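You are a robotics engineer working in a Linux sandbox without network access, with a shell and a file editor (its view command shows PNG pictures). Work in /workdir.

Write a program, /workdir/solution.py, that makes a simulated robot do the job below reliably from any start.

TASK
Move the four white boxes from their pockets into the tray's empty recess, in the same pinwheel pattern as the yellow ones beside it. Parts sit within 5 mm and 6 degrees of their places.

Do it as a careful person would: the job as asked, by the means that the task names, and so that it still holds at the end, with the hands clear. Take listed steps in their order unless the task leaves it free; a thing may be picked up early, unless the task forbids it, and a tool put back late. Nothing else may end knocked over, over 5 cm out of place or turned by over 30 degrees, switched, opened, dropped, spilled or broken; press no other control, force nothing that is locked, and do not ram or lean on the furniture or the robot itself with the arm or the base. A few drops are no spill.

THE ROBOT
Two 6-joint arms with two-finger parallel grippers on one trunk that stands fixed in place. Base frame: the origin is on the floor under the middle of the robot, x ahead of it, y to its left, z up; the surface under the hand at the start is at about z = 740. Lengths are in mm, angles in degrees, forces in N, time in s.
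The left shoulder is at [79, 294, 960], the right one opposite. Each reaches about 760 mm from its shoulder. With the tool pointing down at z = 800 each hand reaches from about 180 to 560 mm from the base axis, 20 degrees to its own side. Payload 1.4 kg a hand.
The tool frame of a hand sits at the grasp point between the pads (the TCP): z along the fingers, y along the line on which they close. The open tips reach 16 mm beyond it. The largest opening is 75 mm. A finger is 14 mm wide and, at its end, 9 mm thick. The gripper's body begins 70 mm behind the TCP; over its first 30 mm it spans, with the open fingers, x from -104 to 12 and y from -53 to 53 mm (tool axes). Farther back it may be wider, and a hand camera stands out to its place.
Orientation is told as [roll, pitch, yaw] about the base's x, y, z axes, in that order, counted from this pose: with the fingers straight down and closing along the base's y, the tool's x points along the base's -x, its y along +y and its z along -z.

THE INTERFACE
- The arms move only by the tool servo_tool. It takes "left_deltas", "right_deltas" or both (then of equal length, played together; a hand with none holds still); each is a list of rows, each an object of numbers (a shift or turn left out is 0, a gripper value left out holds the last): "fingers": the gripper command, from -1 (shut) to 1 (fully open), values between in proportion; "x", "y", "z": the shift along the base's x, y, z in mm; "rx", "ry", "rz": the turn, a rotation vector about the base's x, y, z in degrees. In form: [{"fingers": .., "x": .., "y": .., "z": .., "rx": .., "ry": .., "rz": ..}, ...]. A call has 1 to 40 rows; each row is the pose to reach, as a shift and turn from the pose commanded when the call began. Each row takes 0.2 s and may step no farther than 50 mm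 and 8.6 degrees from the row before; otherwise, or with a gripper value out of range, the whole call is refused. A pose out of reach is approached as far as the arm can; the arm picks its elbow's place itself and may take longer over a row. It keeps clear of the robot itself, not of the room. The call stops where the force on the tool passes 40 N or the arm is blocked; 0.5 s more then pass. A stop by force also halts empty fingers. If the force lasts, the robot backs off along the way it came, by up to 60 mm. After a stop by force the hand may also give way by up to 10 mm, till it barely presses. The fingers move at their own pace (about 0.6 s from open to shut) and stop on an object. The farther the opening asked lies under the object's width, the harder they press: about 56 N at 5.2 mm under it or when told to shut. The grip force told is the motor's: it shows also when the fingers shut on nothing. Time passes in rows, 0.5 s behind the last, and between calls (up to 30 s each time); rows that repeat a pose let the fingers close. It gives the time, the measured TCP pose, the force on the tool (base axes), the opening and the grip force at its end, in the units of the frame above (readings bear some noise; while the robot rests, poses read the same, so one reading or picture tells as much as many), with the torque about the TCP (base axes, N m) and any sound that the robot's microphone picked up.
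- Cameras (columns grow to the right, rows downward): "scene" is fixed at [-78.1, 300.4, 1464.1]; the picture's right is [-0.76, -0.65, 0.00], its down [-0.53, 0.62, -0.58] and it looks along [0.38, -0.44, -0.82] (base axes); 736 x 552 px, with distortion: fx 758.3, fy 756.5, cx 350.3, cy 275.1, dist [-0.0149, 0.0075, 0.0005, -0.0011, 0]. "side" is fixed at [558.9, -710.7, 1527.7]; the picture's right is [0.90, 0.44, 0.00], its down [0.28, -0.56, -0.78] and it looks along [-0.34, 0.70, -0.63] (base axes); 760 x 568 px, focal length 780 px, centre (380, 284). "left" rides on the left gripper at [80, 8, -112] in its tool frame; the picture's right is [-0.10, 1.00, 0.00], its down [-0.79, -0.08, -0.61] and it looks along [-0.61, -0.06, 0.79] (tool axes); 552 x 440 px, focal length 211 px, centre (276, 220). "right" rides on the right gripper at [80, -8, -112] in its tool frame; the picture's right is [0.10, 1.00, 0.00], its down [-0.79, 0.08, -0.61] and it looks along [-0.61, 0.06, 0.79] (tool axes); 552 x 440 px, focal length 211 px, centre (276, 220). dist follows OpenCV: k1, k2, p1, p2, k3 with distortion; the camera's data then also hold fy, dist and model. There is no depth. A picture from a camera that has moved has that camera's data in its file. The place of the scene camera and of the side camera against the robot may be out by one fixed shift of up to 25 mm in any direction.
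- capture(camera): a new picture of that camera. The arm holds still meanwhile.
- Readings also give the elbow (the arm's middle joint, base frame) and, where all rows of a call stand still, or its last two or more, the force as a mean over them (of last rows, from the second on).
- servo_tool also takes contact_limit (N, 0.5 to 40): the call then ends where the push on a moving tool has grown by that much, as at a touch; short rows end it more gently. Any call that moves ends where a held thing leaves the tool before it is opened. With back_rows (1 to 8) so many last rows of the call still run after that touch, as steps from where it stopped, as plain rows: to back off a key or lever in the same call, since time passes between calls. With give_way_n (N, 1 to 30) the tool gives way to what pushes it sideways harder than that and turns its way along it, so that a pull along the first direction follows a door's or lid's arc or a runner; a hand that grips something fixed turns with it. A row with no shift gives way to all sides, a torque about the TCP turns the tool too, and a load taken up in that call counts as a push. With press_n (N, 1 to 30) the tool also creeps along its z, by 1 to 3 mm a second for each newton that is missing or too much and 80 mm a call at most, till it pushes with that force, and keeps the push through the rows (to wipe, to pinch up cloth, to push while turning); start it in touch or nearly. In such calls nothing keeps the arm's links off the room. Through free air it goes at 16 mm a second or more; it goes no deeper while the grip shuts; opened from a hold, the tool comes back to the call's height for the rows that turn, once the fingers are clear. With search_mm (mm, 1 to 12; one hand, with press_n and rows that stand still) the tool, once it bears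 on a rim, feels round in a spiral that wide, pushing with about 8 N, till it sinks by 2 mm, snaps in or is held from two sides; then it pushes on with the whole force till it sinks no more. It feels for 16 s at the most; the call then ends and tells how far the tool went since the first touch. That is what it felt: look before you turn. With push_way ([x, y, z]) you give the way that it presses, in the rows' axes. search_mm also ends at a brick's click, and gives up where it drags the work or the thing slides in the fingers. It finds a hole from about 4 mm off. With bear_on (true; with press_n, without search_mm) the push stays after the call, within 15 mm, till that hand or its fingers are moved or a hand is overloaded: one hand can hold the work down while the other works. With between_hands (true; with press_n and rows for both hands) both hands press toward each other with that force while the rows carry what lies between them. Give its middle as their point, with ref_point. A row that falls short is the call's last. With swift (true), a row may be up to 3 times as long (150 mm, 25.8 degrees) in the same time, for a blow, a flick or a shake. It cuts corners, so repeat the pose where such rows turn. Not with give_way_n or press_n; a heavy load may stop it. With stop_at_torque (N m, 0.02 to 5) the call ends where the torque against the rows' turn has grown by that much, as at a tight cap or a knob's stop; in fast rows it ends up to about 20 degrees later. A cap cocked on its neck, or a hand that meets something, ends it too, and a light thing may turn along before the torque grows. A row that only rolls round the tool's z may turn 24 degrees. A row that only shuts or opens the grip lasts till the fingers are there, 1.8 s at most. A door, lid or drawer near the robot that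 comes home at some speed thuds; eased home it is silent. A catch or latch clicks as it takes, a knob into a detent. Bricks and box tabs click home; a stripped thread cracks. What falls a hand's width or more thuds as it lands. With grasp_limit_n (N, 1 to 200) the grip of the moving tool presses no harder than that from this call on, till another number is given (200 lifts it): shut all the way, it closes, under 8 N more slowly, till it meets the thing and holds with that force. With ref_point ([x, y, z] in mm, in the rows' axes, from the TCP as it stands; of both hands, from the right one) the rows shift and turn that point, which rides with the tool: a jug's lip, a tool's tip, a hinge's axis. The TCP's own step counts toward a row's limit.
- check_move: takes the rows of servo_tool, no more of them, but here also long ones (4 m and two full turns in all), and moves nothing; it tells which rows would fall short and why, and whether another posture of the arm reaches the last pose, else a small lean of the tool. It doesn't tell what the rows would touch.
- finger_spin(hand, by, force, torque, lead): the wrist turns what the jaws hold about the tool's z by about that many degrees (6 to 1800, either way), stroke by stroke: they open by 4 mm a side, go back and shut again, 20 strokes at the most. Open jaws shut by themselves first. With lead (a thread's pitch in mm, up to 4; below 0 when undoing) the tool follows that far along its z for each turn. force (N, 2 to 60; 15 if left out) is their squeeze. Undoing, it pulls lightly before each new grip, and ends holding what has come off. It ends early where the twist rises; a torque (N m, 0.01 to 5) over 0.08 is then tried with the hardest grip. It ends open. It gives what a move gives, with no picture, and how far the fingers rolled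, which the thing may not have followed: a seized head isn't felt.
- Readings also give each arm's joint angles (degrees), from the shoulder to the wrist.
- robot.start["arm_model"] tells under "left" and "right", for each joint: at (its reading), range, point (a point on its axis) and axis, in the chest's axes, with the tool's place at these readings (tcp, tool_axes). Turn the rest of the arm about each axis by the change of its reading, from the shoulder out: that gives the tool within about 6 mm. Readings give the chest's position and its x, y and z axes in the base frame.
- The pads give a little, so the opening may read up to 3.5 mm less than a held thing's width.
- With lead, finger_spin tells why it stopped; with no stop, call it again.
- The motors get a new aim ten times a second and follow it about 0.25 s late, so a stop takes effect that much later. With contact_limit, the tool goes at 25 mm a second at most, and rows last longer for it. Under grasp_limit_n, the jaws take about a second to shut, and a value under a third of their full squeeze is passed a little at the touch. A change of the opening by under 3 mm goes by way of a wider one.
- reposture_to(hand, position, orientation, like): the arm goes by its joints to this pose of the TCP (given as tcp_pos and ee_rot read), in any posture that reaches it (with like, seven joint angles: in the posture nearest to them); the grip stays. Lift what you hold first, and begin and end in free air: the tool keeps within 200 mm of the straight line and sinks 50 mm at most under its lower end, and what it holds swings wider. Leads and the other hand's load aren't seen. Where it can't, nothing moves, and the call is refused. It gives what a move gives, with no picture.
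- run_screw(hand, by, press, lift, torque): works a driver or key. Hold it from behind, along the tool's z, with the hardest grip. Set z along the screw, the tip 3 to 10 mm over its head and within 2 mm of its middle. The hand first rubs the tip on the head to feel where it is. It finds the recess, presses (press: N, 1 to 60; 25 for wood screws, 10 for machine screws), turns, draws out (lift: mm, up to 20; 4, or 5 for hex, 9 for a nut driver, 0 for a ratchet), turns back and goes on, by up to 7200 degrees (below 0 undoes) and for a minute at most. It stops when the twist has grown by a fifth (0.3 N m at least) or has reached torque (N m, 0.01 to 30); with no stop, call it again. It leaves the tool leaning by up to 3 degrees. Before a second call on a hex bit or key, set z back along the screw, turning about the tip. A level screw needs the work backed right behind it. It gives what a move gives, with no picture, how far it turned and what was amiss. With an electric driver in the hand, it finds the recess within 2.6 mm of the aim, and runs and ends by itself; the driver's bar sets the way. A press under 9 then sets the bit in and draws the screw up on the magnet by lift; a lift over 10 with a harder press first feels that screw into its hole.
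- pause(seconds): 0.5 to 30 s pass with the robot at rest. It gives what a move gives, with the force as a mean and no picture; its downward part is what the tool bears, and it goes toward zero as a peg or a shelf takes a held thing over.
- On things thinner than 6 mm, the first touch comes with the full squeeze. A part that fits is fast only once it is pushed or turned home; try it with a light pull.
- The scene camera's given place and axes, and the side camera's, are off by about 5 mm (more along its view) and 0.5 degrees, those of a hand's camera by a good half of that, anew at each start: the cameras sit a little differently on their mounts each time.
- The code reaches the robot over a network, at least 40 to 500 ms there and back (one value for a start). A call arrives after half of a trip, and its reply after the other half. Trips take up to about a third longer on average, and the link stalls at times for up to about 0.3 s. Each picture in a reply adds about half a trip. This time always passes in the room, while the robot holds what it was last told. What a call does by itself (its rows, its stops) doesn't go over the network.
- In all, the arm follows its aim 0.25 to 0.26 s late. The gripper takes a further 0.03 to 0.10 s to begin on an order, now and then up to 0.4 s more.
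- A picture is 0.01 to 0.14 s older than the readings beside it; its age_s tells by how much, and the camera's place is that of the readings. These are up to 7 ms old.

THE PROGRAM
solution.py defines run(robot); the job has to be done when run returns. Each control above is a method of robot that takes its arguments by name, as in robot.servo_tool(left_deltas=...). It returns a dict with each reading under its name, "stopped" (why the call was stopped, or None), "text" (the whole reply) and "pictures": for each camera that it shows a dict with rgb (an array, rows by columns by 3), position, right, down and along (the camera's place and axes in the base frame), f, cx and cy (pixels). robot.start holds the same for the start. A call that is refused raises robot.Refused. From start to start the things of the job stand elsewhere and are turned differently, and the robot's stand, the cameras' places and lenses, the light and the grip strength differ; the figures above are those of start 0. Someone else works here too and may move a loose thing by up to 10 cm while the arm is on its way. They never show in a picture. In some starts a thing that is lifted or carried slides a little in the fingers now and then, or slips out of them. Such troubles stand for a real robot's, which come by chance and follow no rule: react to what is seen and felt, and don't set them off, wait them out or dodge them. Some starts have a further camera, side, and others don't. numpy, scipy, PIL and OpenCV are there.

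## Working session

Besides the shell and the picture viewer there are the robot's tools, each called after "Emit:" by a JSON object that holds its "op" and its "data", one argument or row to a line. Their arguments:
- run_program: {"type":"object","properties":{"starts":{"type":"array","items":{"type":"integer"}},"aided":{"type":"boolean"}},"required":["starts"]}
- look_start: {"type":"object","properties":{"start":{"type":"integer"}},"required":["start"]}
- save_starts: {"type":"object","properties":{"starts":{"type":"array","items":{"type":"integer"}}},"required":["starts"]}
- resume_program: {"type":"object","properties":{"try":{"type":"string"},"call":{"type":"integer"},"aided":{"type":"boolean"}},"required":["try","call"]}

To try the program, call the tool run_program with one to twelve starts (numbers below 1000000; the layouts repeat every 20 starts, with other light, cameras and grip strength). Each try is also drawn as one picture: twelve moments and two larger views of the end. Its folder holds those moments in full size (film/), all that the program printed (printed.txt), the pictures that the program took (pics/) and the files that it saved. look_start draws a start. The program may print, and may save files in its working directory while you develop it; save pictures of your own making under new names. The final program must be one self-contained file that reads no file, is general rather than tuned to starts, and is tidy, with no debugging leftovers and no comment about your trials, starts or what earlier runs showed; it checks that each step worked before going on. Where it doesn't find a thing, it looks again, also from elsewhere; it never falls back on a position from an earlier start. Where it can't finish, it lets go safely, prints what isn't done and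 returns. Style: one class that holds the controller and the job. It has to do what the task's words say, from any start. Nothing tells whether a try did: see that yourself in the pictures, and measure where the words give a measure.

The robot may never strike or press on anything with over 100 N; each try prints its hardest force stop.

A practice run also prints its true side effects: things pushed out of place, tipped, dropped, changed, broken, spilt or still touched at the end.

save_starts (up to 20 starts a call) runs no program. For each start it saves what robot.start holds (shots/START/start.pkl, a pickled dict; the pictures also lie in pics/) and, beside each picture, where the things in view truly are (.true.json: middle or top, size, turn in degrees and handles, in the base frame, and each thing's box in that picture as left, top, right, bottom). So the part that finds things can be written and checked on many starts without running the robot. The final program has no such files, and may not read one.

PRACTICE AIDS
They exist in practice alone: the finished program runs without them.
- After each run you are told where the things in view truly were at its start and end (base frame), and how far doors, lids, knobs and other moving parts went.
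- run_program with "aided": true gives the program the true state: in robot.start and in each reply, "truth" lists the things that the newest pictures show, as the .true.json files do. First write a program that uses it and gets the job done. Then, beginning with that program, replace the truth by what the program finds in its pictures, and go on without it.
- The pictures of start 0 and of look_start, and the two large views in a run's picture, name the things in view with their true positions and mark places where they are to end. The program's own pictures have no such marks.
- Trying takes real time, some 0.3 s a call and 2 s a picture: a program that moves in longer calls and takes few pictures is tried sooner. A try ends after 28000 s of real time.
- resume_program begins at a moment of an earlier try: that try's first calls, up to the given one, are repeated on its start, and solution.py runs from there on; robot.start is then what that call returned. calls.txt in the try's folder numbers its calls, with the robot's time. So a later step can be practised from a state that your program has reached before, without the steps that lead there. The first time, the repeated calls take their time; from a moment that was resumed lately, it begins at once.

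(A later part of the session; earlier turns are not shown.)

```bash
cd /workdir/dev && ls -la && cat mk.sh && cat p0_head.py && echo ------- && cat p0_init.py
```

```text
total 384
drwxr-xr-x 2 agent agent  4096 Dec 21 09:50 .
drwxr-xr-x 8 agent agent  4096 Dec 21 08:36 ..
-rw-r--r-- 1 agent agent  1503 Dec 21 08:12 base.py
-rw-r--r-- 1 agent agent   848 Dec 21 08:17 cal1.py
-rw-r--r-- 1 agent agent  1886 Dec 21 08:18 cal2.pkl
-rw-r--r-- 1 agent agent  4952 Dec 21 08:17 cal2.py
-rw-r--r-- 1 agent agent  2331 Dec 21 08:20 cal3.py
-rw-r--r-- 1 agent agent   864 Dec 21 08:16 chk.py
-rw-r--r-- 1 agent agent 69758 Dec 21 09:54 core.py
-rw-r--r-- 1 agent agent  3656 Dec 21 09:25 dbg.py
-rw-r--r-- 1 agent agent   937 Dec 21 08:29 kin.py
-rw-r--r-- 1 agent agent   258 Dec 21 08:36 mk.sh
-rw-r--r-- 1 agent agent   104 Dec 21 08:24 mkx.sh
-rw-r--r-- 1 agent agent  1158 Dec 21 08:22 off.py
-rw-r--r-- 1 agent agent  2067 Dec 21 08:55 ov.py
-rw-r--r-- 1 agent agent  5506 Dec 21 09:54 p0_head.py
-rw-r--r-- 1 agent agent   853 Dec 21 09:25 p0_init.py
-rw-r--r-- 1 agent agent 16862 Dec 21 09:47 p1_vision.py
-rw-r--r-- 1 agent agent  5236 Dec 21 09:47 p2_boxes.py
-rw-r--r-- 1 agent agent  9276 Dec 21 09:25 p3_arm.py
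-rw-r--r-- 1 agent agent  9548 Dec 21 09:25 p4_look.py
-rw-r--r-- 1 agent agent 22477 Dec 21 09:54 p5_job.py
-rw-r--r-- 1 agent agent    48 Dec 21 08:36 p6_tail.py
-rw-r--r-- 1 agent agent   475 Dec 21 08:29 plot.py
-rw-r--r-- 1 agent agent   836 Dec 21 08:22 t1.py
-rw-r--r-- 1 agent agent  1002 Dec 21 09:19 t10.py
-rw-r--r-- 1 agent agent  1584 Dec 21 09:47 t11.py
-rw-r--r-- 1 agent agent   186 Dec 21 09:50 t12.py
-rw-r--r-- 1 agent agent  1295 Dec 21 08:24 t2.py
-rw-r--r-- 1 agent agent   795 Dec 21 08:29 t3.py
-rw-r--r-- 1 agent agent 97550 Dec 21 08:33 t4.pkl
-rw-r--r-- 1 agent agent  1847 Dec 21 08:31 t4.py
-rw-r--r-- 1 agent agent  1642 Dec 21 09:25 t5.py
-rw-r--r-- 1 agent agent   802 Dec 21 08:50 t6.py
-rw-r--r-- 1 agent agent  1938 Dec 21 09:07 t7.py
-rw-r--r-- 1 agent agent   750 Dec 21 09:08 t8.py
-rw-r--r-- 1 agent agent   864 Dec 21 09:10 t9.py
-rw-r--r-- 1 agent agent   829 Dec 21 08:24 x2.py
-rw-r--r-- 1 agent agent  2419 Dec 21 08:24 x_base.py
-rw-r--r-- 1 agent agent  1162 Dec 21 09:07 zoom.py
cd /workdir/dev; cat p0_head.py p0_init.py p1_vision.py p2_boxes.py p3_arm.py p4_look.py p5_job.py > core.py
if [ "$1" = final ]; then cat core.py p6_tail.py > ../solution.py; else cat core.py dbg.py > ../solution.py; fi
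python3 -m py_compile ../solution.py
"""Packs four white boxes into the tray's empty recess, in the pattern of the yellow ones.

The arms' readings are some millimetres and degrees off, so the work is steered by the hand
cameras: in each picture the edges of tray, fingers and boxes are fitted to their known shapes.
Poses are 4 x 4 matrices, in millimetres. The tray frame has its origin on the table under the
tray's middle, x from the pockets toward the recesses and z up.
"""
from functools import cache
from itertools import product
from types import SimpleNamespace

import cv2
import numpy as np
from scipy.spatial.transform import Rotation

HANDS = ("left", "right")
TABLE_Z = 740.0

# The tray and the boxes, in the tray frame.
TRAY_HALF = np.array([120.0, 160.0])
TRAY_TOP = 12.0
FLOOR = 7.0
POCKETS = [np.array([-72.0, 52.0 * k]) for k in range(-2, 3)]
POCKET_HALF = np.array([29.0, 15.0])
RECESS = np.array([55.0, -64.25])
RECESS_HALF = np.array([43.75, 43.75])
PATTERN = np.array([55.0, 64.25])
PATTERN_HALF = np.array([42.6, 42.6, 11.0])
HANDLE_BARS = [((0.0, 149.0 * side, 48.0), (56.0, 6.0, 6.0)) for side in (-1, 1)] + [
    ((50.0 * end, 149.0 * side, 27.0), (6.0, 6.0, 27.0)) for side in (-1, 1) for end in (-1, 1)]
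BOX_HALF = np.array([28.0, 14.0, 11.0])
BEVEL = 1.0
SLOT_OFFSET = np.array([14.25, 28.75])
STAGES = [(-16.0, y) for y in (-105.0, -65.0, -25.0, 15.0)]
CLUTTER_TOP = 33.0

# A finger's outline in the tool frame, y counted from its pad: camera-side edge and sloping edge.
FINGER_FRONT = np.array([[7, 2.0, 12.5], [7, 3.8, 2.5], [7, 7.3, -16.5], [7, 17.7, -40.5], [7, 22.0, -50.5]])
FINGER_BACK = np.array([[7, 0, 12.5], [-8.5, 0, 12.5], [-20, 0, 0], [-35.5, 0, -17], [-70, 0, -43.5]])
FINGER_END = 16.0
CAMERA_BODY = (88.0, 0.0, -123.0)
CAMERA_HALF = np.array([17.0, 25.0, 17.0])
GRIP_DEPTH = 13.0
GRIP_PLAY = 17.0
SET_BACK = 21.0
PUSH_GAP = 2.0
PUSH_HEIGHT = 6.0
DOWNWARD = np.diag([-1.0, 1.0, -1.0, 1.0])

# The robot's own beam along the table's near edge, in the base frame.
BEAM = (58.0, 0.0, 828.0)
BEAM_HALF = np.array([100.0, 900.0, 40.0])

# Costs in planning: of putting a box down on the way, and of what cannot be done.
DETOUR = 8.0
HOPELESS = 100.0

ELBOW_LEAST = 38.0
JOINT_MARGIN = 7.0
PARKING = {"left": (270.0, 350.0, 980.0), "right": (270.0, -350.0, 980.0)}
OUTLOOKS = [(-100, -40), (-100, -150), (-90, 90), (-10, -70), (0, -210), (0, 130), (-170, -60), (70, -100)]

# Offsets of the hand, in millimetres and degrees, from which a doubtful fit of the tray is begun.
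SCATTER = np.vstack([np.zeros(6), *(np.diag([8, 8, 8, 3.5, 3.5, 3.5]) * sign for sign in (-1, 1))])

# How an edge shows in a picture.
YELLOW, RIM, GROOVE, STEP, CREASE, DARK = range(6)


def shift(x=0.0, y=0.0, z=0.0):
    pose = np.eye(4)
    pose[:3, 3] = x, y, z
    return pose


def turn(x=0.0, y=0.0, z=0.0):
    pose = np.eye(4)
    pose[:3, :3] = Rotation.from_rotvec([x, y, z], degrees=True).as_matrix()
    return pose


def inverse(pose):
    return np.linalg.inv(pose)


def carried(pose, points):
    return np.asarray(points) @ pose[:3, :3].T + pose[:3, 3]


def heading(pose):
    return np.degrees(np.arctan2(pose[1, 0], pose[0, 0]))


def rotation_vector(matrix):
    return Rotation.from_matrix(matrix[:3, :3]).as_rotvec(degrees=True)


def tilt(pose):
    return np.degrees(np.arccos(np.clip(pose[2, 2], -1, 1)))


def gap(goal, pose):
    """Shift and turn that lead from pose to goal, in the axes that both are given in."""
    return np.r_[goal[:3, 3] - pose[:3, 3], rotation_vector(goal[:3, :3] @ pose[:3, :3].T)]


def moved(pose, step):
    """The pose after a shift and a turn about its own origin, both in the outer axes."""
    result = turn(*step[3:]) @ pose
    result[:3, 3] = pose[:3, 3] + step[:3]
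    return result


def between(start, goal, part):
    """A tool pose part of the way to goal; the hand turns the way that keeps it facing ahead."""
    bearings = [heading(pose @ turn(z=90)) - 90 for pose in (start @ DOWNWARD, goal @ DOWNWARD)]
    first, last = (np.array(bearings) + 180) % 360 - 180
    rest = gap(turn(z=-last) @ goal, turn(z=-first) @ start)[3:]
    pose = turn(z=first + part * (last - first)) @ turn(*rest * part) @ turn(z=-first) @ start
    pose[:3, 3] = start[:3, 3] + part * (goal[:3, 3] - start[:3, 3])
    return pose


def corners(half):
    return np.array(list(product((-1, 1), repeat=3))) * half


def best_fit(fits):
    return max(fits, key=lambda fit: fit.merit)


def sole(half):
    """Points all over a box's underside."""
    return np.array(list(product(np.linspace(-1, 1, 7), np.linspace(-1, 1, 4), [-1]))) * half


def edge(start, end, outward, kind, spacing=4.0, margin=2.5):
    """Samples of a straight edge, one row each: point, direction, outward direction, kind."""
    start, end = np.asarray(start, float), np.asarray(end, float)
    length = np.linalg.norm(end - start)
    along = (end - start) / length
    reach = np.linspace(margin, length - margin, max(2, round(length / spacing)))
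    return np.c_[start + reach[:, None] * along, np.tile(np.r_[along, outward, kind], (len(reach), 1))]


def sides(middle, half):
    """The four sides of a level rectangle: both ends and the outward direction."""
    for axis, sign in product((0, 1), (-1, 1)):
        outward, along = sign * np.eye(2)[axis], np.eye(2)[1 - axis]
        centre = middle + outward * half[:2]
        yield centre - along * half[:2], centre + along * half[:2], outward


class Setback(Exception):
    """A step did not work out; the job goes on from a fresh look."""


-------
class PinwheelPacker:
    def __init__(self, robot):
        self.robot = robot
        self.state = dict(robot.start)
        self.arms = {hand: self.arm_model(hand) for hand in HANDS}
        self.hand = None
        self.tray = shift(400, 0, TABLE_Z)
        self.slots = []
        self.boxes = []
        self.lost_at = None
        self.held = None
        self.grip = None
        self.strain = np.zeros(3)

    def __init__(self, robot):
        self.robot = robot
        self.state = dict(robot.start)
        self.arms = {hand: self.arm_model(hand) for hand in HANDS}
        self.grips = self.list_grips()
        self.hand = None
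        self.tray = shift(400, 0, TABLE_Z)
        self.slots = []
        self.boxes = []
        self.lost_at = None
        self.held = None
        self.strain = np.zeros(3)
        self.failed_poses = []
```

```bash
cd /workdir/dev && cat p1_vision.py && echo ------- && cat p2_boxes.py
```

```text
    # ---- Pictures and edge fitting

    @staticmethod
    def develop(picture):
        """A picture with the layers that the edge search uses, and its camera's pose as read."""
        rgb = cv2.GaussianBlur(picture["rgb"].astype(np.float32), (0, 0), 0.6)
        red, green, blue = cv2.split(rgb)
        total = red + green + blue + 20
        yellowness = (np.minimum(red, green) - blue) / total
        greenness = (green - red) / total
        read = shift(*picture["position"])
        axes = np.c_[picture["right"], picture["down"], picture["along"]]
        read[:3, :3] = Rotation.from_matrix(axes).as_matrix()
        return SimpleNamespace(
            rgb=rgb, tint=cv2.merge([yellowness, greenness, np.log(total)]), read=read,
            focal=picture["f"], centre=np.array([picture["cx"], picture["cy"]]) - 0.5,
            clear=np.ones(total.shape, np.uint8))

    @staticmethod
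    def pixels(view, points):
        """Where points, given in the camera's frame, show in the picture."""
        return points[..., :2] / np.maximum(points[..., 2:], 1.0) * view.focal + view.centre

    @staticmethod
    def sample(layer, pixels):
        pixels = pixels.astype(np.float32)
        flat = pixels.reshape(len(pixels), -1, 2)
        values = cv2.remap(layer, flat[..., 0], flat[..., 1], cv2.INTER_LINEAR)
        return values.reshape(pixels.shape[:-1] + layer.shape[2:])

    @staticmethod
    def hidden(eye, points, solids):
        """Which points lie behind or in one of the solids, each a pose and a half size."""
        result = np.zeros(len(points), bool)
        for pose, half in solids:
            local = inverse(pose)
            origin = carried(local, eye)
            ray = carried(local, points) - origin + 1e-9
            first, second = (-half - origin) / ray, (half - origin) / ray
            enter, leave = np.minimum(first, second).max(1), np.maximum(first, second).min(1)
            result |= (enter < leave) & (enter < 1) & (leave > 0)
        return result

    def profiles(self, view, pose, edges, window):
        """For each edge sample in sight, how much it looks like its edge at offsets across it."""
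        points = carried(pose, edges[:, :3])
        spot = self.pixels(view, points)
        height, width = view.clear.shape
        seen = (points[:, 2] > 25) & np.all((spot > 3) & (spot < [width - 4, height - 4]), axis=1)
        column, row = spot[seen].round().astype(int).T
        seen[seen] = (view.clear[row, column] > 0) | (edges[seen, 9] == DARK)
        edges, spot = edges[seen], spot[seen]
        if not len(edges):
            return None
        along = self.pixels(view, carried(pose, edges[:, :3] + edges[:, 3:6])) - spot
        along /= np.linalg.norm(along, axis=1, keepdims=True) + 1e-9
        across = np.c_[-along[:, 1], along[:, 0]]
        outward = self.pixels(view, carried(pose, edges[:, :3] + edges[:, 6:9])) - spot
        across *= np.where((outward * across).sum(1) < 0, -1, 1)[:, None]
        offsets = np.arange(-window - 2, window + 2.01, 0.25)
        grid = (spot[:, None, None] + across[:, None, None] * offsets[:, None, None]
                + along[:, None, None] * np.array([-1.5, 0.0, 1.5])[:, None])
        rgb, tint = self.sample(view.rgb, grid).mean(2), self.sample(view.tint, grid).mean(2)
        level = rgb.mean(2)
        step = np.linalg.norm(rgb[:, 5:-11] - rgb[:, 11:-5], axis=2) / (level.mean(1)[:, None] + 10)
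        drop = tint[:, :-16] - tint[:, 16:]
        groove = (np.minimum(level[:, 2:-14], level[:, 14:-2]) - level[:, 8:-8]) / (level[:, 8:-8] + 10)
        ridge = (level[:, 8:-8] - np.maximum(level[:, 2:-14], level[:, 14:-2])) / (level[:, 8:-8] + 10)
        by_kind = np.stack([step * np.clip(drop[..., 0] / 0.15, 0, 1),
                            step * np.clip(-drop[..., 1] / 0.04, 0, 1),
                            2 * groove, step, step + 4 * ridge.clip(0),
                            step * np.clip(-drop[..., 2] / 0.3, 0, 1)])
        response = by_kind[edges[:, 9].astype(int), np.arange(len(edges))]
        return SimpleNamespace(edges=edges, spot=spot, across=across, offsets=offsets[8:-8], response=response)

    @staticmethod
    def matches(found, window):
        """The best offset of each profile, to a fraction of a pixel, and whether it is a clear one."""
        response, offsets = found.response, found.offsets
        peak = np.zeros_like(response, bool)
        peak[:, 1:-1] = (response[:, 1:-1] > response[:, :-2]) & (response[:, 1:-1] >= response[:, 2:])
        merit = peak * np.sqrt(np.clip(response, 0, 0.6)) * np.exp(-0.5 * (offsets / window) ** 2)
        best = np.clip(merit.argmax(1), 1, len(offsets) - 2)
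        rows = np.arange(len(best))
        before, top, after = (response[rows, best + k] for k in (-1, 0, 1))
        fraction = np.clip(0.5 * (before - after) / (before - 2 * top + after - 1e-9), -1, 1)
        return offsets[best] + 0.25 * fraction, peak[rows, best] & (top > 0.06)

    def fit(self, view, pose, edges_from, prior, spread, windows, pivot=np.eye(4)):
        """Fits a body's pose in the camera's frame to its edges in the picture, starting from pose.

        edges_from(eye) gives the edge samples that show from that point, in the body's frame.
        spread tells how far the body may lie from prior, along and about the axes of pivot.
        Returns the pose, the share of samples that agree with it and their number.
        """
        stiffness = np.diag(1 / np.square(np.asarray(spread, float)))
        result = SimpleNamespace(pose=pose, share=0.0, count=0)
        for window in windows:
            found = self.profiles(view, result.pose, edges_from(inverse(result.pose)[:3, 3]), window)
            if found is None:
                break
            offset, clear = self.matches(found, window)
            goal = found.spot + found.across * offset[:, None]
            local, across, scale = carried(inverse(pivot), found.edges[:, :3]), found.across, max(0.35, window / 4)
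            frame = result.pose @ pivot
            for _ in range(4):
                points = carried(frame, local)
                miss = ((goal - self.pixels(view, points)) * across).sum(1)
                pull = np.c_[across, -(across * points[:, :2]).sum(1) / points[:, 2]]
                pull = (pull * view.focal / points[:, 2:]) @ frame[:3, :3]
                slope = np.c_[pull, np.radians(np.cross(local, pull))]
                weight = clear / (1 + (miss / scale) ** 2) / (3 * scale) ** 2
                home = gap(inverse(frame) @ prior @ pivot, np.eye(4))
                step = np.linalg.solve(slope.T @ (slope * weight[:, None]) + stiffness,
                                       slope.T @ (miss * weight) + stiffness @ home)
                frame = frame @ moved(np.eye(4), step)
            agree = clear & (np.abs(miss) < 0.8)
            result = SimpleNamespace(pose=frame @ inverse(pivot), share=agree.mean(), count=int(agree.sum()))
        return result

    def slid_into_place(self, view, pose, edges, window):
        """The pose after the swing of the camera that lays the edges best onto the picture's."""
        found = self.profiles(view, pose, edges, window)
        if found is None:
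            return pose
        response = cv2.dilate(np.clip(found.response, 0, 0.3).astype(np.float32), np.ones((1, 17)))
        steps = np.arange(-window, window + 1, 2.0)
        swings = np.array(list(product(steps, steps, np.arange(-4.5, 5, 1.5) * window / 30)))
        x, y = ((found.spot - view.centre) / view.focal).T
        flow = np.stack([np.c_[1 + x * x, x * y], np.c_[x * y, 1 + y * y],
                         np.radians(np.c_[-y, x]) * view.focal])
        index = ((swings @ (flow * found.across).sum(2) + window) * 4).round().astype(int)
        inside = (index >= 0) & (index < response.shape[1])
        votes = (response[np.arange(len(x)), np.clip(index, 0, response.shape[1] - 1)] * inside).sum(1)
        right, down, roll = swings[votes.argmax()]
        return turn(np.degrees(-down / view.focal), np.degrees(right / view.focal), roll) @ pose

    # ---- The shapes

    def beam(self):
        return inverse(self.tray) @ shift(*BEAM), BEAM_HALF

    def fixtures(self):
        """The yellow pattern, the robot's beam and the tray's handles, as poses and half sizes."""
        handles = [(shift(*middle), np.array(half)) for middle, half in HANDLE_BARS]
        return [(shift(*PATTERN, FLOOR + BOX_HALF[2]), PATTERN_HALF), self.beam(), *handles]

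    def solids(self, without=None):
        """The fixtures and the white boxes."""
        return self.fixtures() + [(box.pose, box.half) for box in self.boxes if box is not without]

    def screens(self, without=None):
        """The solids as they block the view: the beam's place is only roughly known, the handles are round."""
        margins = [-0.4, -10.0] + [-2.0] * len(HANDLE_BARS) + [1.3] * len(self.boxes)
        return [(pose, half + margin) for (pose, half), margin in zip(self.solids(without), margins)]

    def tray_edges(self, eye):
        rows = []
        for start, end, outward in sides(np.zeros(2), TRAY_HALF):
            facing = (eye[:2] - start) @ outward > 0
            for z, kind in ((0.0, RIM), (TRAY_TOP, STEP)) if facing else ((TRAY_TOP, RIM),):
                rows.append(edge([*start, z], [*end, z], [*outward, 0], kind, 7, 14))
        hollows = [(RECESS, RECESS_HALF)] + [
            (pocket, POCKET_HALF) for pocket in POCKETS
            if all(np.linalg.norm(box.pose[:2, 3] - pocket) > 20 for box in self.boxes)]
        for middle, half in hollows:
            for start, end, outward in sides(middle, half):
                if (eye[:2] - start) @ outward < 0:
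                    rows.append(edge([*start, FLOOR + 2], [*end, FLOOR + 2], [*outward, 0], GROOVE, 4, 4))
        top = FLOOR + 2 * BOX_HALF[2] - 0.2
        for start, end, outward in sides(PATTERN, PATTERN_HALF):
            facing = (eye[:2] - start) @ outward > 0
            rows.append(edge([*start, top], [*end, top], [*outward, 0], STEP if facing else YELLOW, 6))
            if facing and (eye[:2] - start) @ outward > 0.25 * eye[2]:
                rows.append(edge([*start + outward, TRAY_TOP - 1], [*end + outward, TRAY_TOP - 1],
                                 [*outward, 0], YELLOW, 6))
        rows = np.vstack(rows)
        base = shift(z=FLOOR / 2), np.r_[TRAY_HALF, FLOOR / 2] - 0.2
        return rows[~self.hidden(eye, rows[:, :3], [base, *self.screens()])]

    def box_edges(self, box, pose, eye):
        """The box's rounded edges that show from eye, in its own frame; a resting box's foot is left out."""
        rows, normals = [], np.eye(3)
        for axis, first, second in product(range(3), (-1, 1), (-1, 1)):
            faces = first * normals[axis - 1], second * normals[axis - 2]
            middle = (faces[0] + faces[1]) * (box.half - BEVEL)
            sight = (eye - middle) / np.linalg.norm(eye - middle)
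            narrow, wide = sorted(faces, key=lambda face: face @ sight)
            foot = middle[2] < 0 and box is not self.held
            sliver = 0 < narrow @ sight < 0.08 and wide[2] == 0
            if wide @ sight > 0.08 and not foot and not sliver:
                crease = narrow @ sight > 0.08
                bulge = narrow + wide if crease else narrow * (wide @ sight) - wide * min(0, narrow @ sight)
                middle = middle + BEVEL * bulge / np.linalg.norm(bulge)
                run = normals[axis] * box.half
                rows.append(edge(middle - run, middle + run, narrow, CREASE if crease else STEP, 2.5))
        rows = np.vstack(rows)
        solids = self.screens(without=box) + [(shift(z=TRAY_TOP / 2), np.r_[TRAY_HALF, TRAY_TOP / 2])]
        return rows[~self.hidden(carried(pose, eye), carried(pose, rows[:, :3]), solids)]

    @staticmethod
    def finger_outline(opening, side):
        return [(line + [0, opening / 2, 0]) * [1, side, 1] for line in (FINGER_FRONT, FINGER_BACK)]

    def finger_edges(self, opening):
        rows = []
        for side in (-1, 1):
            front, back = self.finger_outline(opening, side)
            for line, outward in ((front, side), (back[:4], -side)):
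                rows += [edge(start, end, [0, outward, 0], DARK, 1.5, 2)
                         for start, end in zip(line[:-1], line[1:])]
        return np.vstack(rows)

    def mask_gripper(self, view, opening):
        """Marks what the hand's own fingers and body hide."""
        outlines = [[[7, -70, -50], [7, 70, -50], [7, 70, -110], [7, -70, -110]]]
        for side in (-1, 1):
            front, back = self.finger_outline(opening, side)
            outlines.append(np.vstack([front[::-1], back]))
        for outline in outlines:
            spots = self.pixels(view, carried(inverse(view.mount), outline))
            cv2.fillPoly(view.clear, [spots.round().astype(np.int32)], 0)
        view.clear = cv2.erode(view.clear, np.ones((7, 7), np.uint8))

    def calibrate(self, view, arm, opening):
        """Finds from the open fingers where the camera really sits on the hand."""
        edges = self.finger_edges(opening)
        nominal = inverse(arm.read_mount)
        trials = [self.fit(view, shift(z=depth) @ nominal, lambda eye: edges, nominal, [6, 6, 6, 0.2, 0.2, 0.2],
                           (12, 8, 5, 3, 2, 1.5)) for depth in (-8, 0, 8)]
        arm.mount_fits.append(max(trials, key=lambda trial: trial.share))
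        best = max(fit.share for fit in arm.mount_fits)
        steps = [gap(inverse(fit.pose), arm.read_mount) for fit in arm.mount_fits if fit.share >= 0.85 * best]
        arm.mount = moved(arm.read_mount, np.median(steps, axis=0))

    # ---- Finding the tray

    def fit_tray(self, view, guess, doubt, offsets=((0,) * 6,)):
        """Fits the tray's pose in the camera's frame, from a guess and from offsets to it.

        doubt tells by how many millimetres and degrees the guess may have the hand wrong.
        """
        pivot = inverse(view.mount @ guess)
        trials = []
        for offset in offsets:
            start = guess @ pivot @ moved(np.eye(4), np.array(offset)) @ inverse(pivot)
            if doubt[0] > 3:
                start = self.slid_into_place(view, start, self.tray_edges(inverse(start)[:3, 3]),
                                             24 if doubt[0] < 12 else 34)
            trials.append(self.fit(view, start, self.tray_edges, guess, np.repeat(doubt, 3), (6, 4, 2.5, 1.5), pivot))
        return max(trials, key=lambda trial: trial.count)

    def yellow_spots(self, view):
        """The base-frame places of yellow patches as large as the pattern, the likeliest first."""
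        count, labels = cv2.connectedComponents(
            cv2.morphologyEx((view.tint[..., 0] > 0.2).astype(np.uint8), cv2.MORPH_CLOSE, np.ones((5, 5))))
        spots = []
        for label in range(1, count):
            rows, columns = np.nonzero(labels == label)
            rays = np.c_[(np.c_[columns, rows] - view.centre) / view.focal, np.ones(len(rows))]
            rays = rays @ view.read[:3, :3].T
            if len(rows) < 80 or rays[:, 2].max() > -0.2:
                continue
            points = view.read[:3, 3] + rays * (TABLE_Z + FLOOR + 18 - view.read[2, 3]) / rays[:, 2:]
            middle, size, _ = cv2.minAreaRect(points[:, :2].astype(np.float32))
            if 25 < min(size) and max(size) < 150 and 100 < middle[0] < 800 and abs(middle[1]) < 550:
                spots.append((np.abs(np.array(size) - 90).sum(), np.array(middle)))
        return [middle for _, middle in sorted(spots, key=lambda spot: spot[0])]

    def find_tray(self, view):
        """The tray's pose in the camera's frame, found afresh; None where it doesn't show."""
        trials = []
        for spot in self.yellow_spots(view)[:2]:
            guesses = [inverse(view.read) @ shift(*spot, TABLE_Z) @ turn(z=angle) @ shift(*-PATTERN)
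                       for angle in range(0, 360, 6)]
            guesses.sort(key=lambda guess: -self.tray_likeness(view, guess))
            trials += [self.fit_tray(view, guess, (25, 5)) for guess in guesses[:4]]
        trials = [trial for trial in trials if trial.share > 0.4 and trial.count > 70]
        if trials:
            return self.fit_tray(view, max(trials, key=lambda trial: trial.count).pose, (25, 5), SCATTER).pose
        return None

    def tray_likeness(self, view, pose):
        """How far the mat is green just outside the tray's outline and not inside it."""
        ring = np.vstack([np.linspace(start, end, 15) for start, end, _ in sides(np.zeros(2), TRAY_HALF)])
        green = []
        for scale in (1.1, 0.9):
            spot = self.pixels(view, carried(pose, np.c_[ring * scale, np.full(len(ring), TRAY_TOP)]))
            green.append(self.sample(view.tint, spot[None])[0, :, 1] > 0.04)
        return green[0].sum() - 2 * green[1].sum()

-------
    # ---- Finding the white boxes

    @staticmethod
    def ground(place):
        """The height of the surface on which a box with its middle at this place rests."""
        place = np.asarray(place)[..., :2]
        sunk = np.all(np.abs(place - RECESS) < RECESS_HALF - 11, axis=-1)
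        for pocket in POCKETS:
            sunk = sunk | np.all(np.abs(place - pocket) < 4, axis=-1)
        return np.where(sunk, FLOOR, np.where(np.all(np.abs(place) < TRAY_HALF, axis=-1), TRAY_TOP, 0.0))

    def plan_view(self, view, layer, frame, size, scale):
        """The layer as it would lie on a level plane, with the frame's origin in the middle."""
        to_camera = view.tray @ frame @ shift(-size * scale / 2, -size * scale / 2)
        lens = np.array([[view.focal, 0, view.centre[0]], [0, view.focal, view.centre[1]], [0, 0, 1]])
        mapping = lens @ (to_camera[:3, [0, 1, 3]] * [scale, scale, 1])
        plan = cv2.warpPerspective(layer, mapping, (size, size), flags=cv2.INTER_LINEAR | cv2.WARP_INVERSE_MAP)
        depth = mapping[2, 0] * np.arange(size) + mapping[2, 1] * np.arange(size)[:, None] + mapping[2, 2]
        plan[depth < 30] = 0
        return plan

    def lid_candidates(self, view, half, count):
        """Poses at which the picture shows an even, pale rectangle like the top of such a box."""
        scale, size = 2.0, 360
        long, short = (half[:2] / scale).round().astype(int)
        pale = (view.tint[..., 0] < 0.1) & (np.abs(view.tint[..., 1]) < 0.035) & (view.rgb.mean(2) > 70)
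        layers = cv2.merge([view.tint[..., 2], np.float32(pale), np.float32(view.clear)])
        found = []
        for ground, angle in product((0.0, FLOOR, TRAY_TOP), range(0, 180, 6)):
            frame = shift(-40, -20, ground + 2 * half[2]) @ turn(z=angle)
            light, pale, clear = cv2.split(self.plan_view(view, layers, frame, size, scale))
            inner = (2 * long - 3, 2 * short - 3)
            rough = np.sqrt(np.abs(cv2.blur(light * light, inner) - cv2.blur(light, inner) ** 2))
            sidelong, endlong = cv2.blur(light, (long - 1, 1)), cv2.blur(light, (1, 2 * short - 3))
            steps = [np.roll(endlong, sign * (long - 1), 1) - np.roll(endlong, sign * (long + 1), 1)
                     for sign in (-1, 1)]
            steps += [np.roll(np.roll(sidelong, sign * (short - 1), 0) - np.roll(sidelong, sign * (short + 1), 0),
                              end * (long // 2), 1) for sign in (-1, 1) for end in (-1, 1)]
            score = np.mean([np.sqrt(np.clip(np.maximum(step, -0.6 * step), 0, 0.4)) for step in steps], axis=0)
            score = (score - rough) * (cv2.blur(pale * clear, inner) > 0.85)
            rows, columns = np.nonzero((score > 0.2) & (score == cv2.dilate(score, np.ones((7, 7)))))
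            places = carried(frame, np.c_[(np.c_[columns, rows] - size / 2) * scale, np.zeros(len(rows))])
            found += [(score[row, column], shift(*place[:2], ground + half[2]) @ turn(z=angle))
                      for row, column, place in zip(rows, columns, places) if self.ground(place) == ground]
        best = []
        for _, pose in sorted(found, key=lambda item: -item[0]):
            if all(np.linalg.norm(pose[:2, 3] - other[:2, 3]) > 10 for other in best):
                best.append(pose)
        return best[:count]

    def fit_box(self, view, box, prior, spread, windows, pivot=np.eye(4), start=None):
        """Fits a box's pose in the tray frame; also gives how well the picture bears it out."""
        start = prior if start is None else start
        fit = self.fit(view, view.tray @ start, lambda eye: self.box_edges(box, start, eye),
                       view.tray @ prior, spread, windows, pivot)
        fit.pose = inverse(view.tray) @ fit.pose
        return fit

    def lid_looks(self, view, box, pose):
        """The top's brightness, unevenness and warmth of colour, and its contrast along each side."""
        def shown(points):
            points = carried(pose, np.c_[points, np.full(len(points), box.half[2])])
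            spot = self.pixels(view, carried(view.tray, points))[None]
            seen = self.sample(view.clear, spot)[0] > 0
            seen &= ~self.hidden(inverse(view.tray)[:3, 3], points, self.screens(without=box))
            return self.sample(view.rgb, spot)[0], seen

        grid = np.array(list(product(np.linspace(-1, 1, 13), np.linspace(-1, 1, 7)))) * (box.half[:2] - 3)
        colour, seen = shown(grid)
        if seen.mean() < 0.4:
            return None
        light = np.log(colour[seen].mean(1) + 5)
        red, green, blue = np.median(colour[seen], axis=0)
        contrast = []
        for start, end, outward in sides(np.zeros(2), box.half):
            line = np.linspace(start, end, 14)[1:-1]
            (inside, seen_in), (outside, seen_out) = shown(line - 2.5 * outward), shown(line + 2.5 * outward)
            both = seen_in & seen_out
            if both.sum() > 3:
                contrast.append(np.median(np.log((inside[both] + 5) / (outside[both] + 5)).mean(1)))
        return SimpleNamespace(light=green, rough=light.std(), warmth=(green - blue) / green,
                               green=(green - red) / green, contrast=np.array(contrast), seen=seen.mean())
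```

```bash
cd /workdir/dev && cat p3_arm.py && echo ------- && cat p4_look.py
```

```text
    # ---- Reach and clearance

    def arm_model(self, hand):
        """An arm's joints and camera mount, and what has been learnt of its errors."""
        model = self.state["arm_model"][hand]
        chest = shift(*self.state["chest position"])
        chest[:3, :3] = np.transpose(self.state["chest axes"])
        tool = shift(*model["tcp"])
        tool[:3, :3] = Rotation.from_matrix(np.transpose(model["tool_axes"])).as_matrix()
        real = np.any(model["axis"], axis=1)
        at, limits, axes, points = (np.array(model[key], float)[real] for key in ("at", "range", "axis", "point"))
        limits += [JOINT_MARGIN, -JOINT_MARGIN]
        limits[2, 0] = ELBOW_LEAST
        mount = inverse(self.read(hand)) @ self.develop(self.state["pictures"][hand]).read
        return SimpleNamespace(at=at, limits=limits, axes=axes @ chest[:3, :3].T, points=carried(chest, points),
                               tool=chest @ tool, read_mount=mount, mount=mount, mount_fits=[],
                               error=np.zeros(6), looked_from=shift(z=2000))

    def reach(self, hand, poses):
        """For tool poses in the tray frame: the degrees left to the nearest joint limit, or -1."""
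        arm = self.arms[hand]
        goals = np.array([moved(self.tray @ pose, -arm.error) for pose in poses])
        angles = np.tile(arm.at, (len(goals), 1))
        weight = np.array([1, 1, 1, 4, 4, 4.0])
        for _ in range(30):
            chain, axes, points = np.tile(np.eye(4), (len(goals), 1, 1)), [], []
            for axis, point, change in zip(arm.axes, arm.points, (angles - arm.at).T):
                axes.append(chain[:, :3, :3] @ axis)
                points.append(chain[:, :3, :3] @ point + chain[:, :3, 3])
                link = np.tile(np.eye(4), (len(goals), 1, 1))
                link[:, :3, :3] = Rotation.from_rotvec(np.outer(change, axis), degrees=True).as_matrix()
                link[:, :3, 3] = point - link[:, :3, :3] @ point
                chain = chain @ link
            tool = chain @ arm.tool
            twist = Rotation.from_matrix(goals[:, :3, :3] @ tool[:, :3, :3].transpose(0, 2, 1))
            miss = np.c_[goals[:, :3, 3] - tool[:, :3, 3], twist.as_rotvec(degrees=True)] * weight
            slope = np.stack([np.c_[np.radians(np.cross(axis, tool[:, :3, 3] - point)), axis] * weight
                              for axis, point in zip(axes, points)], axis=1)
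            step = np.linalg.solve(slope @ slope.transpose(0, 2, 1) + 0.05 * np.eye(6), slope @ miss[..., None])
            angles = np.clip(angles + np.clip(step[..., 0], -15, 15), *arm.limits.T)
        spare = np.minimum(angles - arm.limits[:, 0], arm.limits[:, 1] - angles).min(1)
        return np.where(np.linalg.norm(miss, axis=1) < 0.5, spare, -1.0)

    @staticmethod
    def hand_points(opening):
        """Points all over the fingers, the gripper's body and the camera, in the tool frame."""
        points = []
        for z in (FINGER_END, 12, 9, 6, 3, 0, -5, -12, -20, -30, -42):
            back = np.interp(-z, -FINGER_BACK[1:, 2], FINGER_BACK[1:, 0])
            thickness = max(9.0, np.interp(-z, -FINGER_FRONT[:, 2], FINGER_FRONT[:, 1]))
            points += product(np.linspace(back, 7, 5),
                              np.outer((-1, 1), (opening / 2, opening / 2 + thickness)).ravel(), [z])
        wide = 37 + opening / 3
        points += product(np.linspace(-104, 12, 12), np.linspace(-wide, wide, 12), [-52])
        points += product((-104, -46, 12), (-wide, wide), (-76, -100))
        return np.vstack([points, CAMERA_BODY + corners(CAMERA_HALF)])

    @staticmethod
    def clearance(poses, points, solids, margin=0.0):
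        """For each pose, the least distance from the points that ride with it to the solids."""
        poses = np.array(poses)
        cloud = points @ poses[:, :3, :3].transpose(0, 2, 1) + poses[:, None, :3, 3]
        least = np.full(len(poses), np.inf)
        for pose, half in solids:
            beyond = np.abs(carried(inverse(pose), cloud)) - half - margin
            distance = np.linalg.norm(np.maximum(beyond, 0), axis=2) + np.minimum(beyond.max(2), 0)
            least = np.minimum(least, distance.min(1))
        return least

    def doubt(self, pose):
        """By how many millimetres and degrees the arm's error at this pose may differ from the last seen."""
        distance, angle = np.linalg.norm(gap(pose, self.arms[self.hand].looked_from).reshape(2, 3), axis=1)
        return min(18, 1 + 0.04 * distance + 0.1 * angle), min(4, 0.3 + 0.008 * distance + 0.03 * angle)

    def passable(self, poses):
        """Whether the hand and its load can pass through these tool poses without a look."""
        points = self.hand_points(self.opening())
        if self.held is not None:
            points = np.vstack([points, carried(self.held.grip, sole(self.held.half))])
        sway = np.array([3 + self.doubt(pose)[0] for pose in poses])
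        margin = np.c_[sway, sway, np.full(len(sway), 13)][:, None]
        clutter = np.eye(4), np.array([2000, 2000, CLUTTER_TOP])
        return self.clearance(poses, points, [clutter, *self.solids(without=self.held)], margin).min() > 0

    # ---- Moving

    def read(self, hand):
        """The tool's pose in the base frame, as the motors tell it."""
        pose = shift(*self.state[f"{hand}_tcp_pos"])
        pose[:3, :3] = Rotation.from_euler("xyz", self.state[f"{hand}_ee_rot"], degrees=True).as_matrix()
        return pose @ DOWNWARD

    def tool(self):
        """The working tool's pose in the tray frame: its reading, corrected by the last picture."""
        return inverse(self.tray) @ moved(self.read(self.hand), self.arms[self.hand].error)

    def opening(self):
        return self.state[f"{self.hand}_opening"]

    def rows(self, start, poses):
        """Rows that lead through poses, as shifts and turns from start, all in the tray frame."""
        steps = [gap(self.tray @ pose, self.tray @ start) for pose in poses]
        return [dict(zip(("x", "y", "z", "rx", "ry", "rz"), map(float, step))) for step in steps]

    def servo(self, rows, **options):
        """Plays rows with the working hand. A stop, or a box that has gone, is a setback."""
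        before = self.read(self.hand)
        reply = self.robot.servo_tool(**{f"{self.hand}_deltas": rows}, **options)
        self.state.update(reply)
        asked = np.array([rows[-1].get(axis, 0.0) for axis in "xyz"])
        self.strain += (asked - gap(self.read(self.hand), before)[:3]) @ self.tray[:3, :3]
        if self.held is not None:
            self.held.pose = self.tool() @ self.held.grip
            if self.opening() < self.held.width - 6:
                self.forget(self.held)
                raise Setback("the box slipped out of the fingers")
        if reply["stopped"]:
            raise Setback(f"the arm stopped: {reply['stopped']}")

    @staticmethod
    def path(start, goals, pace):
        """Poses from start through the goals, at most pace millimetres apart."""
        poses = []
        for goal in goals:
            swing = 2 * np.linalg.norm(gap(between(start, goal, 0.5), start)[3:])
            count = int(np.ceil(max(np.linalg.norm(gap(goal, start)[:3]) / pace, swing / 6.5, 1e-3)))
            poses += [between(start, goal, (k + 1) / count) for k in range(count)]
            start = goal
        return poses

    def move(self, *goals, pace=6.0):
        """Moves through tool poses in the tray frame and comes to rest at the last."""
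        start = self.tool()
        poses = self.path(start, goals, pace)
        poses.append(poses[-1])
        for first in range(0, len(poses), 38):
            part = poses[first:first + 38]
            self.servo(self.rows(start, part))
            start = part[-1]

    def nudge(self, x=0.0, y=0.0, z=0.0, pace=6.0):
        self.move(shift(x, y, z) @ self.tool(), pace=pace)

    def set_fingers(self, opening):
        if abs(opening - self.opening()) > 1.5:
            self.servo([{"fingers": float(np.clip(2 * opening / 75 - 1, -1, 1))}] * 3)

    def travel(self, goal):
        """Goes to a tool pose over all that is in the way; in tight room it looks before coming down."""
        start = self.tool()
        for height in np.arange(0, 200, 6.0) + min(start[2, 3], goal[2, 3]):
            lifted, over = (shift(z=max(0.0, height - pose[2, 3])) @ pose for pose in (start, goal))
            if self.passable([lifted, *self.path(lifted, [over], 10)]):
                break
        if self.passable(self.path(over, [goal], 10)):
            return self.move(lifted, over, goal, pace=25.0)
        self.move(lifted, over, pace=25.0)
        for _ in range(3):
            self.look()
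            if np.abs(gap(over, self.tool())[[0, 1, 3, 4, 5]]).max() < 3:
                break
            self.move(over)
        return self.move(goal, pace=10.0)

    def engage(self, hand):
        """Makes this the working hand, with the other one out of its way."""
        if hand != self.hand:
            self.hand = HANDS[1 - HANDS.index(hand)]
            self.park()
            self.hand = hand

    def park(self):
        goal = inverse(self.tray) @ shift(*PARKING[self.hand]) @ DOWNWARD
        if np.linalg.norm(gap(goal, self.tool())[:3]) > 40:
            self.travel(goal)

-------
    # ---- Looking

    def prepare(self, picture, camera):
        """A developed picture, with the camera's mount and the tool's pose as read; a fixed camera is its own tool."""
        view = self.develop(picture)
        view.mount, view.tool_read = np.eye(4), view.read
        if camera in HANDS:
            arm, opening = self.arms[camera], self.state[f"{camera}_opening"]
            if opening > 70 and len(arm.mount_fits) < 7:
                self.calibrate(view, arm, opening)
            view.mount, view.tool_read = arm.mount, view.read @ inverse(arm.read_mount)
            self.mask_gripper(view, opening)
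        return view

    def capture(self, camera):
        return self.prepare(self.robot.capture(camera=camera)["pictures"][camera], camera)

    def learn_error(self, view, arm):
        arm.looked_from = inverse(view.mount @ view.tray)
        arm.error = gap(self.tray @ arm.looked_from, view.tool_read)

    def look(self):
        """Takes a picture with the working hand, and learns from it where that hand really is."""
        arm, view = self.arms[self.hand], self.capture(self.hand)
        tool = inverse(self.tray) @ moved(view.tool_read, arm.error)
        expected, doubt = inverse(tool @ view.mount), self.doubt(tool)
        fit = self.fit_tray(view, expected, doubt)
        if doubt[0] > 4 or fit.share < 0.68:
            wider = self.fit_tray(view, expected, np.maximum(doubt, (4, 1)), SCATTER)
            fit = wider if wider.count > 1.1 * fit.count else fit
        view.tray = fit.pose
        if fit.share < 0.5 or fit.count < 20:
            found = self.find_tray(view)
            view.tray = expected if found is None else found
            miss = gap(inverse(view.mount @ view.tray), tool)
            if np.linalg.norm(miss[:3]) > 12 + 1.5 * doubt[0] or abs(miss[5]) > 3 + 1.5 * doubt[1]:
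                self.follow_tray(self.tray @ tool @ view.mount @ view.tray)
        self.learn_error(view, arm)
        return view

    def follow_tray(self, pose):
        """Notes that the tray has been moved to this pose, and with it all boxes but those on the table."""
        before, self.tray = self.tray, shift(*pose[:2, 3], TABLE_Z) @ turn(z=heading(pose))
        for box in self.boxes:
            if not self.ground(box.pose[:3, 3]):
                box.pose = inverse(self.tray) @ before @ box.pose

    def place_tray(self, views):
        """Sets the tray's pose in the base frame from those views that show it; tells whether any does."""
        for view in views.values():
            view.tray = self.find_tray(view)
        views = {camera: view for camera, view in views.items() if view.tray is not None}
        if not views:
            return False
        poses = {camera: view.tool_read @ view.mount @ view.tray for camera, view in views.items()}
        bearing = turn(z=heading(poses[max(poses, key=lambda camera: camera not in HANDS)]))
        places = [view.tool_read[:2, 3] - (bearing @ inverse(view.mount @ view.tray))[:2, 3]
                  if camera in HANDS else poses[camera][:2, 3] for camera, view in views.items()]
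        self.tray = shift(*np.median(places, axis=0), TABLE_Z) @ bearing
        for hand in set(HANDS) & set(views):
            self.learn_error(views[hand], self.arms[hand])
        return True

    def locate_tray(self):
        """Finds the tray in the first pictures, else in new ones from other places."""
        pictures = self.robot.start["pictures"]
        if self.place_tray({camera: self.prepare(picture, camera) for camera, picture in pictures.items()}):
            return
        for (x, y), (hand, side) in product(((300, 130), (360, 260), (330, 20)), zip(HANDS, (1, -1))):
            self.engage(hand)
            self.travel(inverse(self.tray) @ shift(x, y * side, 950) @ DOWNWARD)
            if self.place_tray({camera: self.capture(camera) for camera in (hand, "scene")}):
                return
        raise Setback("the tray is nowhere to be seen")

    def learn_pattern(self, view):
        """Reads from the seams between the yellow boxes which way their pinwheel turns."""
        top = FLOOR + 2 * BOX_HALF[2]
        strength = {}
        for side in (1, -1):
            seams = []
            for angle in range(0, 360, 90):
                ends = carried(shift(*PATTERN, top) @ turn(z=angle), [[14.3, 17 * side, 0], [14.3, 41 * side, 0]])
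                seams.append(edge(*ends, turn(z=angle)[:3, 0], GROOVE, 2))
            found = self.profiles(view, view.tray, np.vstack(seams), 1.5)
            strength[side] = 0.0 if found is None else found.response.max(1).clip(0).sum()
        side = max(strength, key=strength.get)
        if strength[side] > 1.0 + 2 * strength[-side]:
            place = shift(*SLOT_OFFSET * [-1, side], FLOOR + BOX_HALF[2])
            self.slots = [SimpleNamespace(pose=shift(*RECESS) @ turn(z=angle * side) @ place,
                                          inward=np.array([1, -side]))
                          for angle in (90, 0, 270, 180)]

    def occupant(self, slot):
        """The box that sits flat in the recess at this slot, if there is one."""
        for box in self.boxes:
            offset = inverse(slot.pose) @ box.pose
            top = carried(box.pose, corners(box.half))[:, 2].max() - FLOOR
            if (box is not self.held and np.linalg.norm(offset[:2, 3]) < 9 and abs(offset[1, 0]) < 0.12
                    and top < 2 * BOX_HALF[2] + 3.2):
                return box
        return None

    def forget(self, box):
        self.boxes = [other for other in self.boxes if other is not box]
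        self.lost_at = box.pose[:2, 3]
        if box is self.held:
            self.held = None

    def at_rest(self, box):
        """The box's pose made level on its ground, unless it plainly leans or lies on something."""
        place = box.pose[:3, 3]
        level = shift(*place[:2], self.ground(place) + box.half[2]) @ turn(z=heading(box.pose))
        return level if tilt(box.pose) < 4 and abs(level[2, 3] - place[2]) < 3 else box.pose

    def refit(self, view, box):
        """Brings a resting box's pose up to date; tells whether the picture shows it there."""
        prior = self.at_rest(box)
        trials = [self.fit_box(view, box, prior, [4, 4, 1.2, 2, 2, 5], windows)
                  for windows in ((3, 2, 1.5), (7, 4, 2.5, 1.5))]
        if max(trial.share for trial in trials) < 0.7:
            trials += [self.fit_box(view, box, prior, [8, 8, 3, 6, 6, 8], (6, 4, 2.5, 1.5),
                                    start=prior @ moved(np.eye(4), offset * [1, 1, 0.5, 2.5, 2.5, 2.5]))
                       for offset in SCATTER]
        fit = max(trials, key=lambda trial: trial.count)
        if fit.share < 0.6 or fit.count < 22:
            return False
        box.pose = fit.pose
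        return True

    def is_box(self, view, box, fit):
        looks = self.lid_looks(view, box, fit.pose)
        return (looks is not None and fit.share > 0.68 and fit.count > 40 and looks.rough < 0.13
                and looks.light > 90 and np.abs(looks.contrast).mean() > 0.2)

    def spot_boxes(self, view):
        """Adds the white boxes that the picture shows and that are not known yet."""
        homes = [shift(*pocket, FLOOR + BOX_HALF[2]) for pocket in POCKETS] + [slot.pose for slot in self.slots]
        for guesses in (lambda: homes, lambda: self.lid_candidates(view, BOX_HALF, 10)):
            for guess in guesses() if len(self.boxes) < 4 else []:
                box = SimpleNamespace(pose=guess, half=BOX_HALF)
                fit = self.fit_box(view, box, guess, [3, 3, 1, 1, 1, 4], (3, 2, 1.5))
                apart = self.clearance([fit.pose], np.linspace(-1, 1, 5)[:, None] * [18, 0, 0], self.solids())[0] > 6
                if apart and len(self.boxes) < 4 and self.is_box(view, box, fit):
                    box.pose = fit.pose
                    self.boxes.append(box)

    def outlook(self, x, y, height=170):
        """Brings a hand over this place, high enough to see a good part of the table."""
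        poses = [shift(x - back, y, height) @ turn(y=-lean) @ DOWNWARD
                 for back, lean in ((0, 0), (0, 10), (30, 10), (30, 20), (70, 20), (110, 20), (-30, 0))]
        free = self.clearance(poses, self.hand_points(75), [self.beam()]) > 25
        nearer = HANDS[int(carried(self.tray, [x, y, 0])[1] < 0)]
        for hand in (self.hand or nearer, nearer):
            for pose, spare in zip(poses, self.reach(hand, poses) * free):
                if spare > 0:
                    self.engage(hand)
                    self.travel(pose)
                    self.set_fingers(75)
                    return True
        return False

    def survey(self):
        """Looks around until the pattern is known and all four boxes are accounted for."""
        for x, y in OUTLOOKS if self.lost_at is None else [self.lost_at, *OUTLOOKS]:
            if self.slots and len(self.boxes) == 4:
                break
            if self.outlook(x, y):
                view = self.look()
                if not self.slots:
                    self.learn_pattern(view)
                self.spot_boxes(view)
        self.lost_at = None

    def inspect(self):
        """Looks at the filled recess from above; tells whether all four boxes sit in their places."""
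        self.outlook(*RECESS, height=110)
        view = self.look()
        for box in self.boxes[:]:
            if not self.refit(view, box):
                self.forget(box)
        return all(self.occupant(slot) for slot in self.slots)
```

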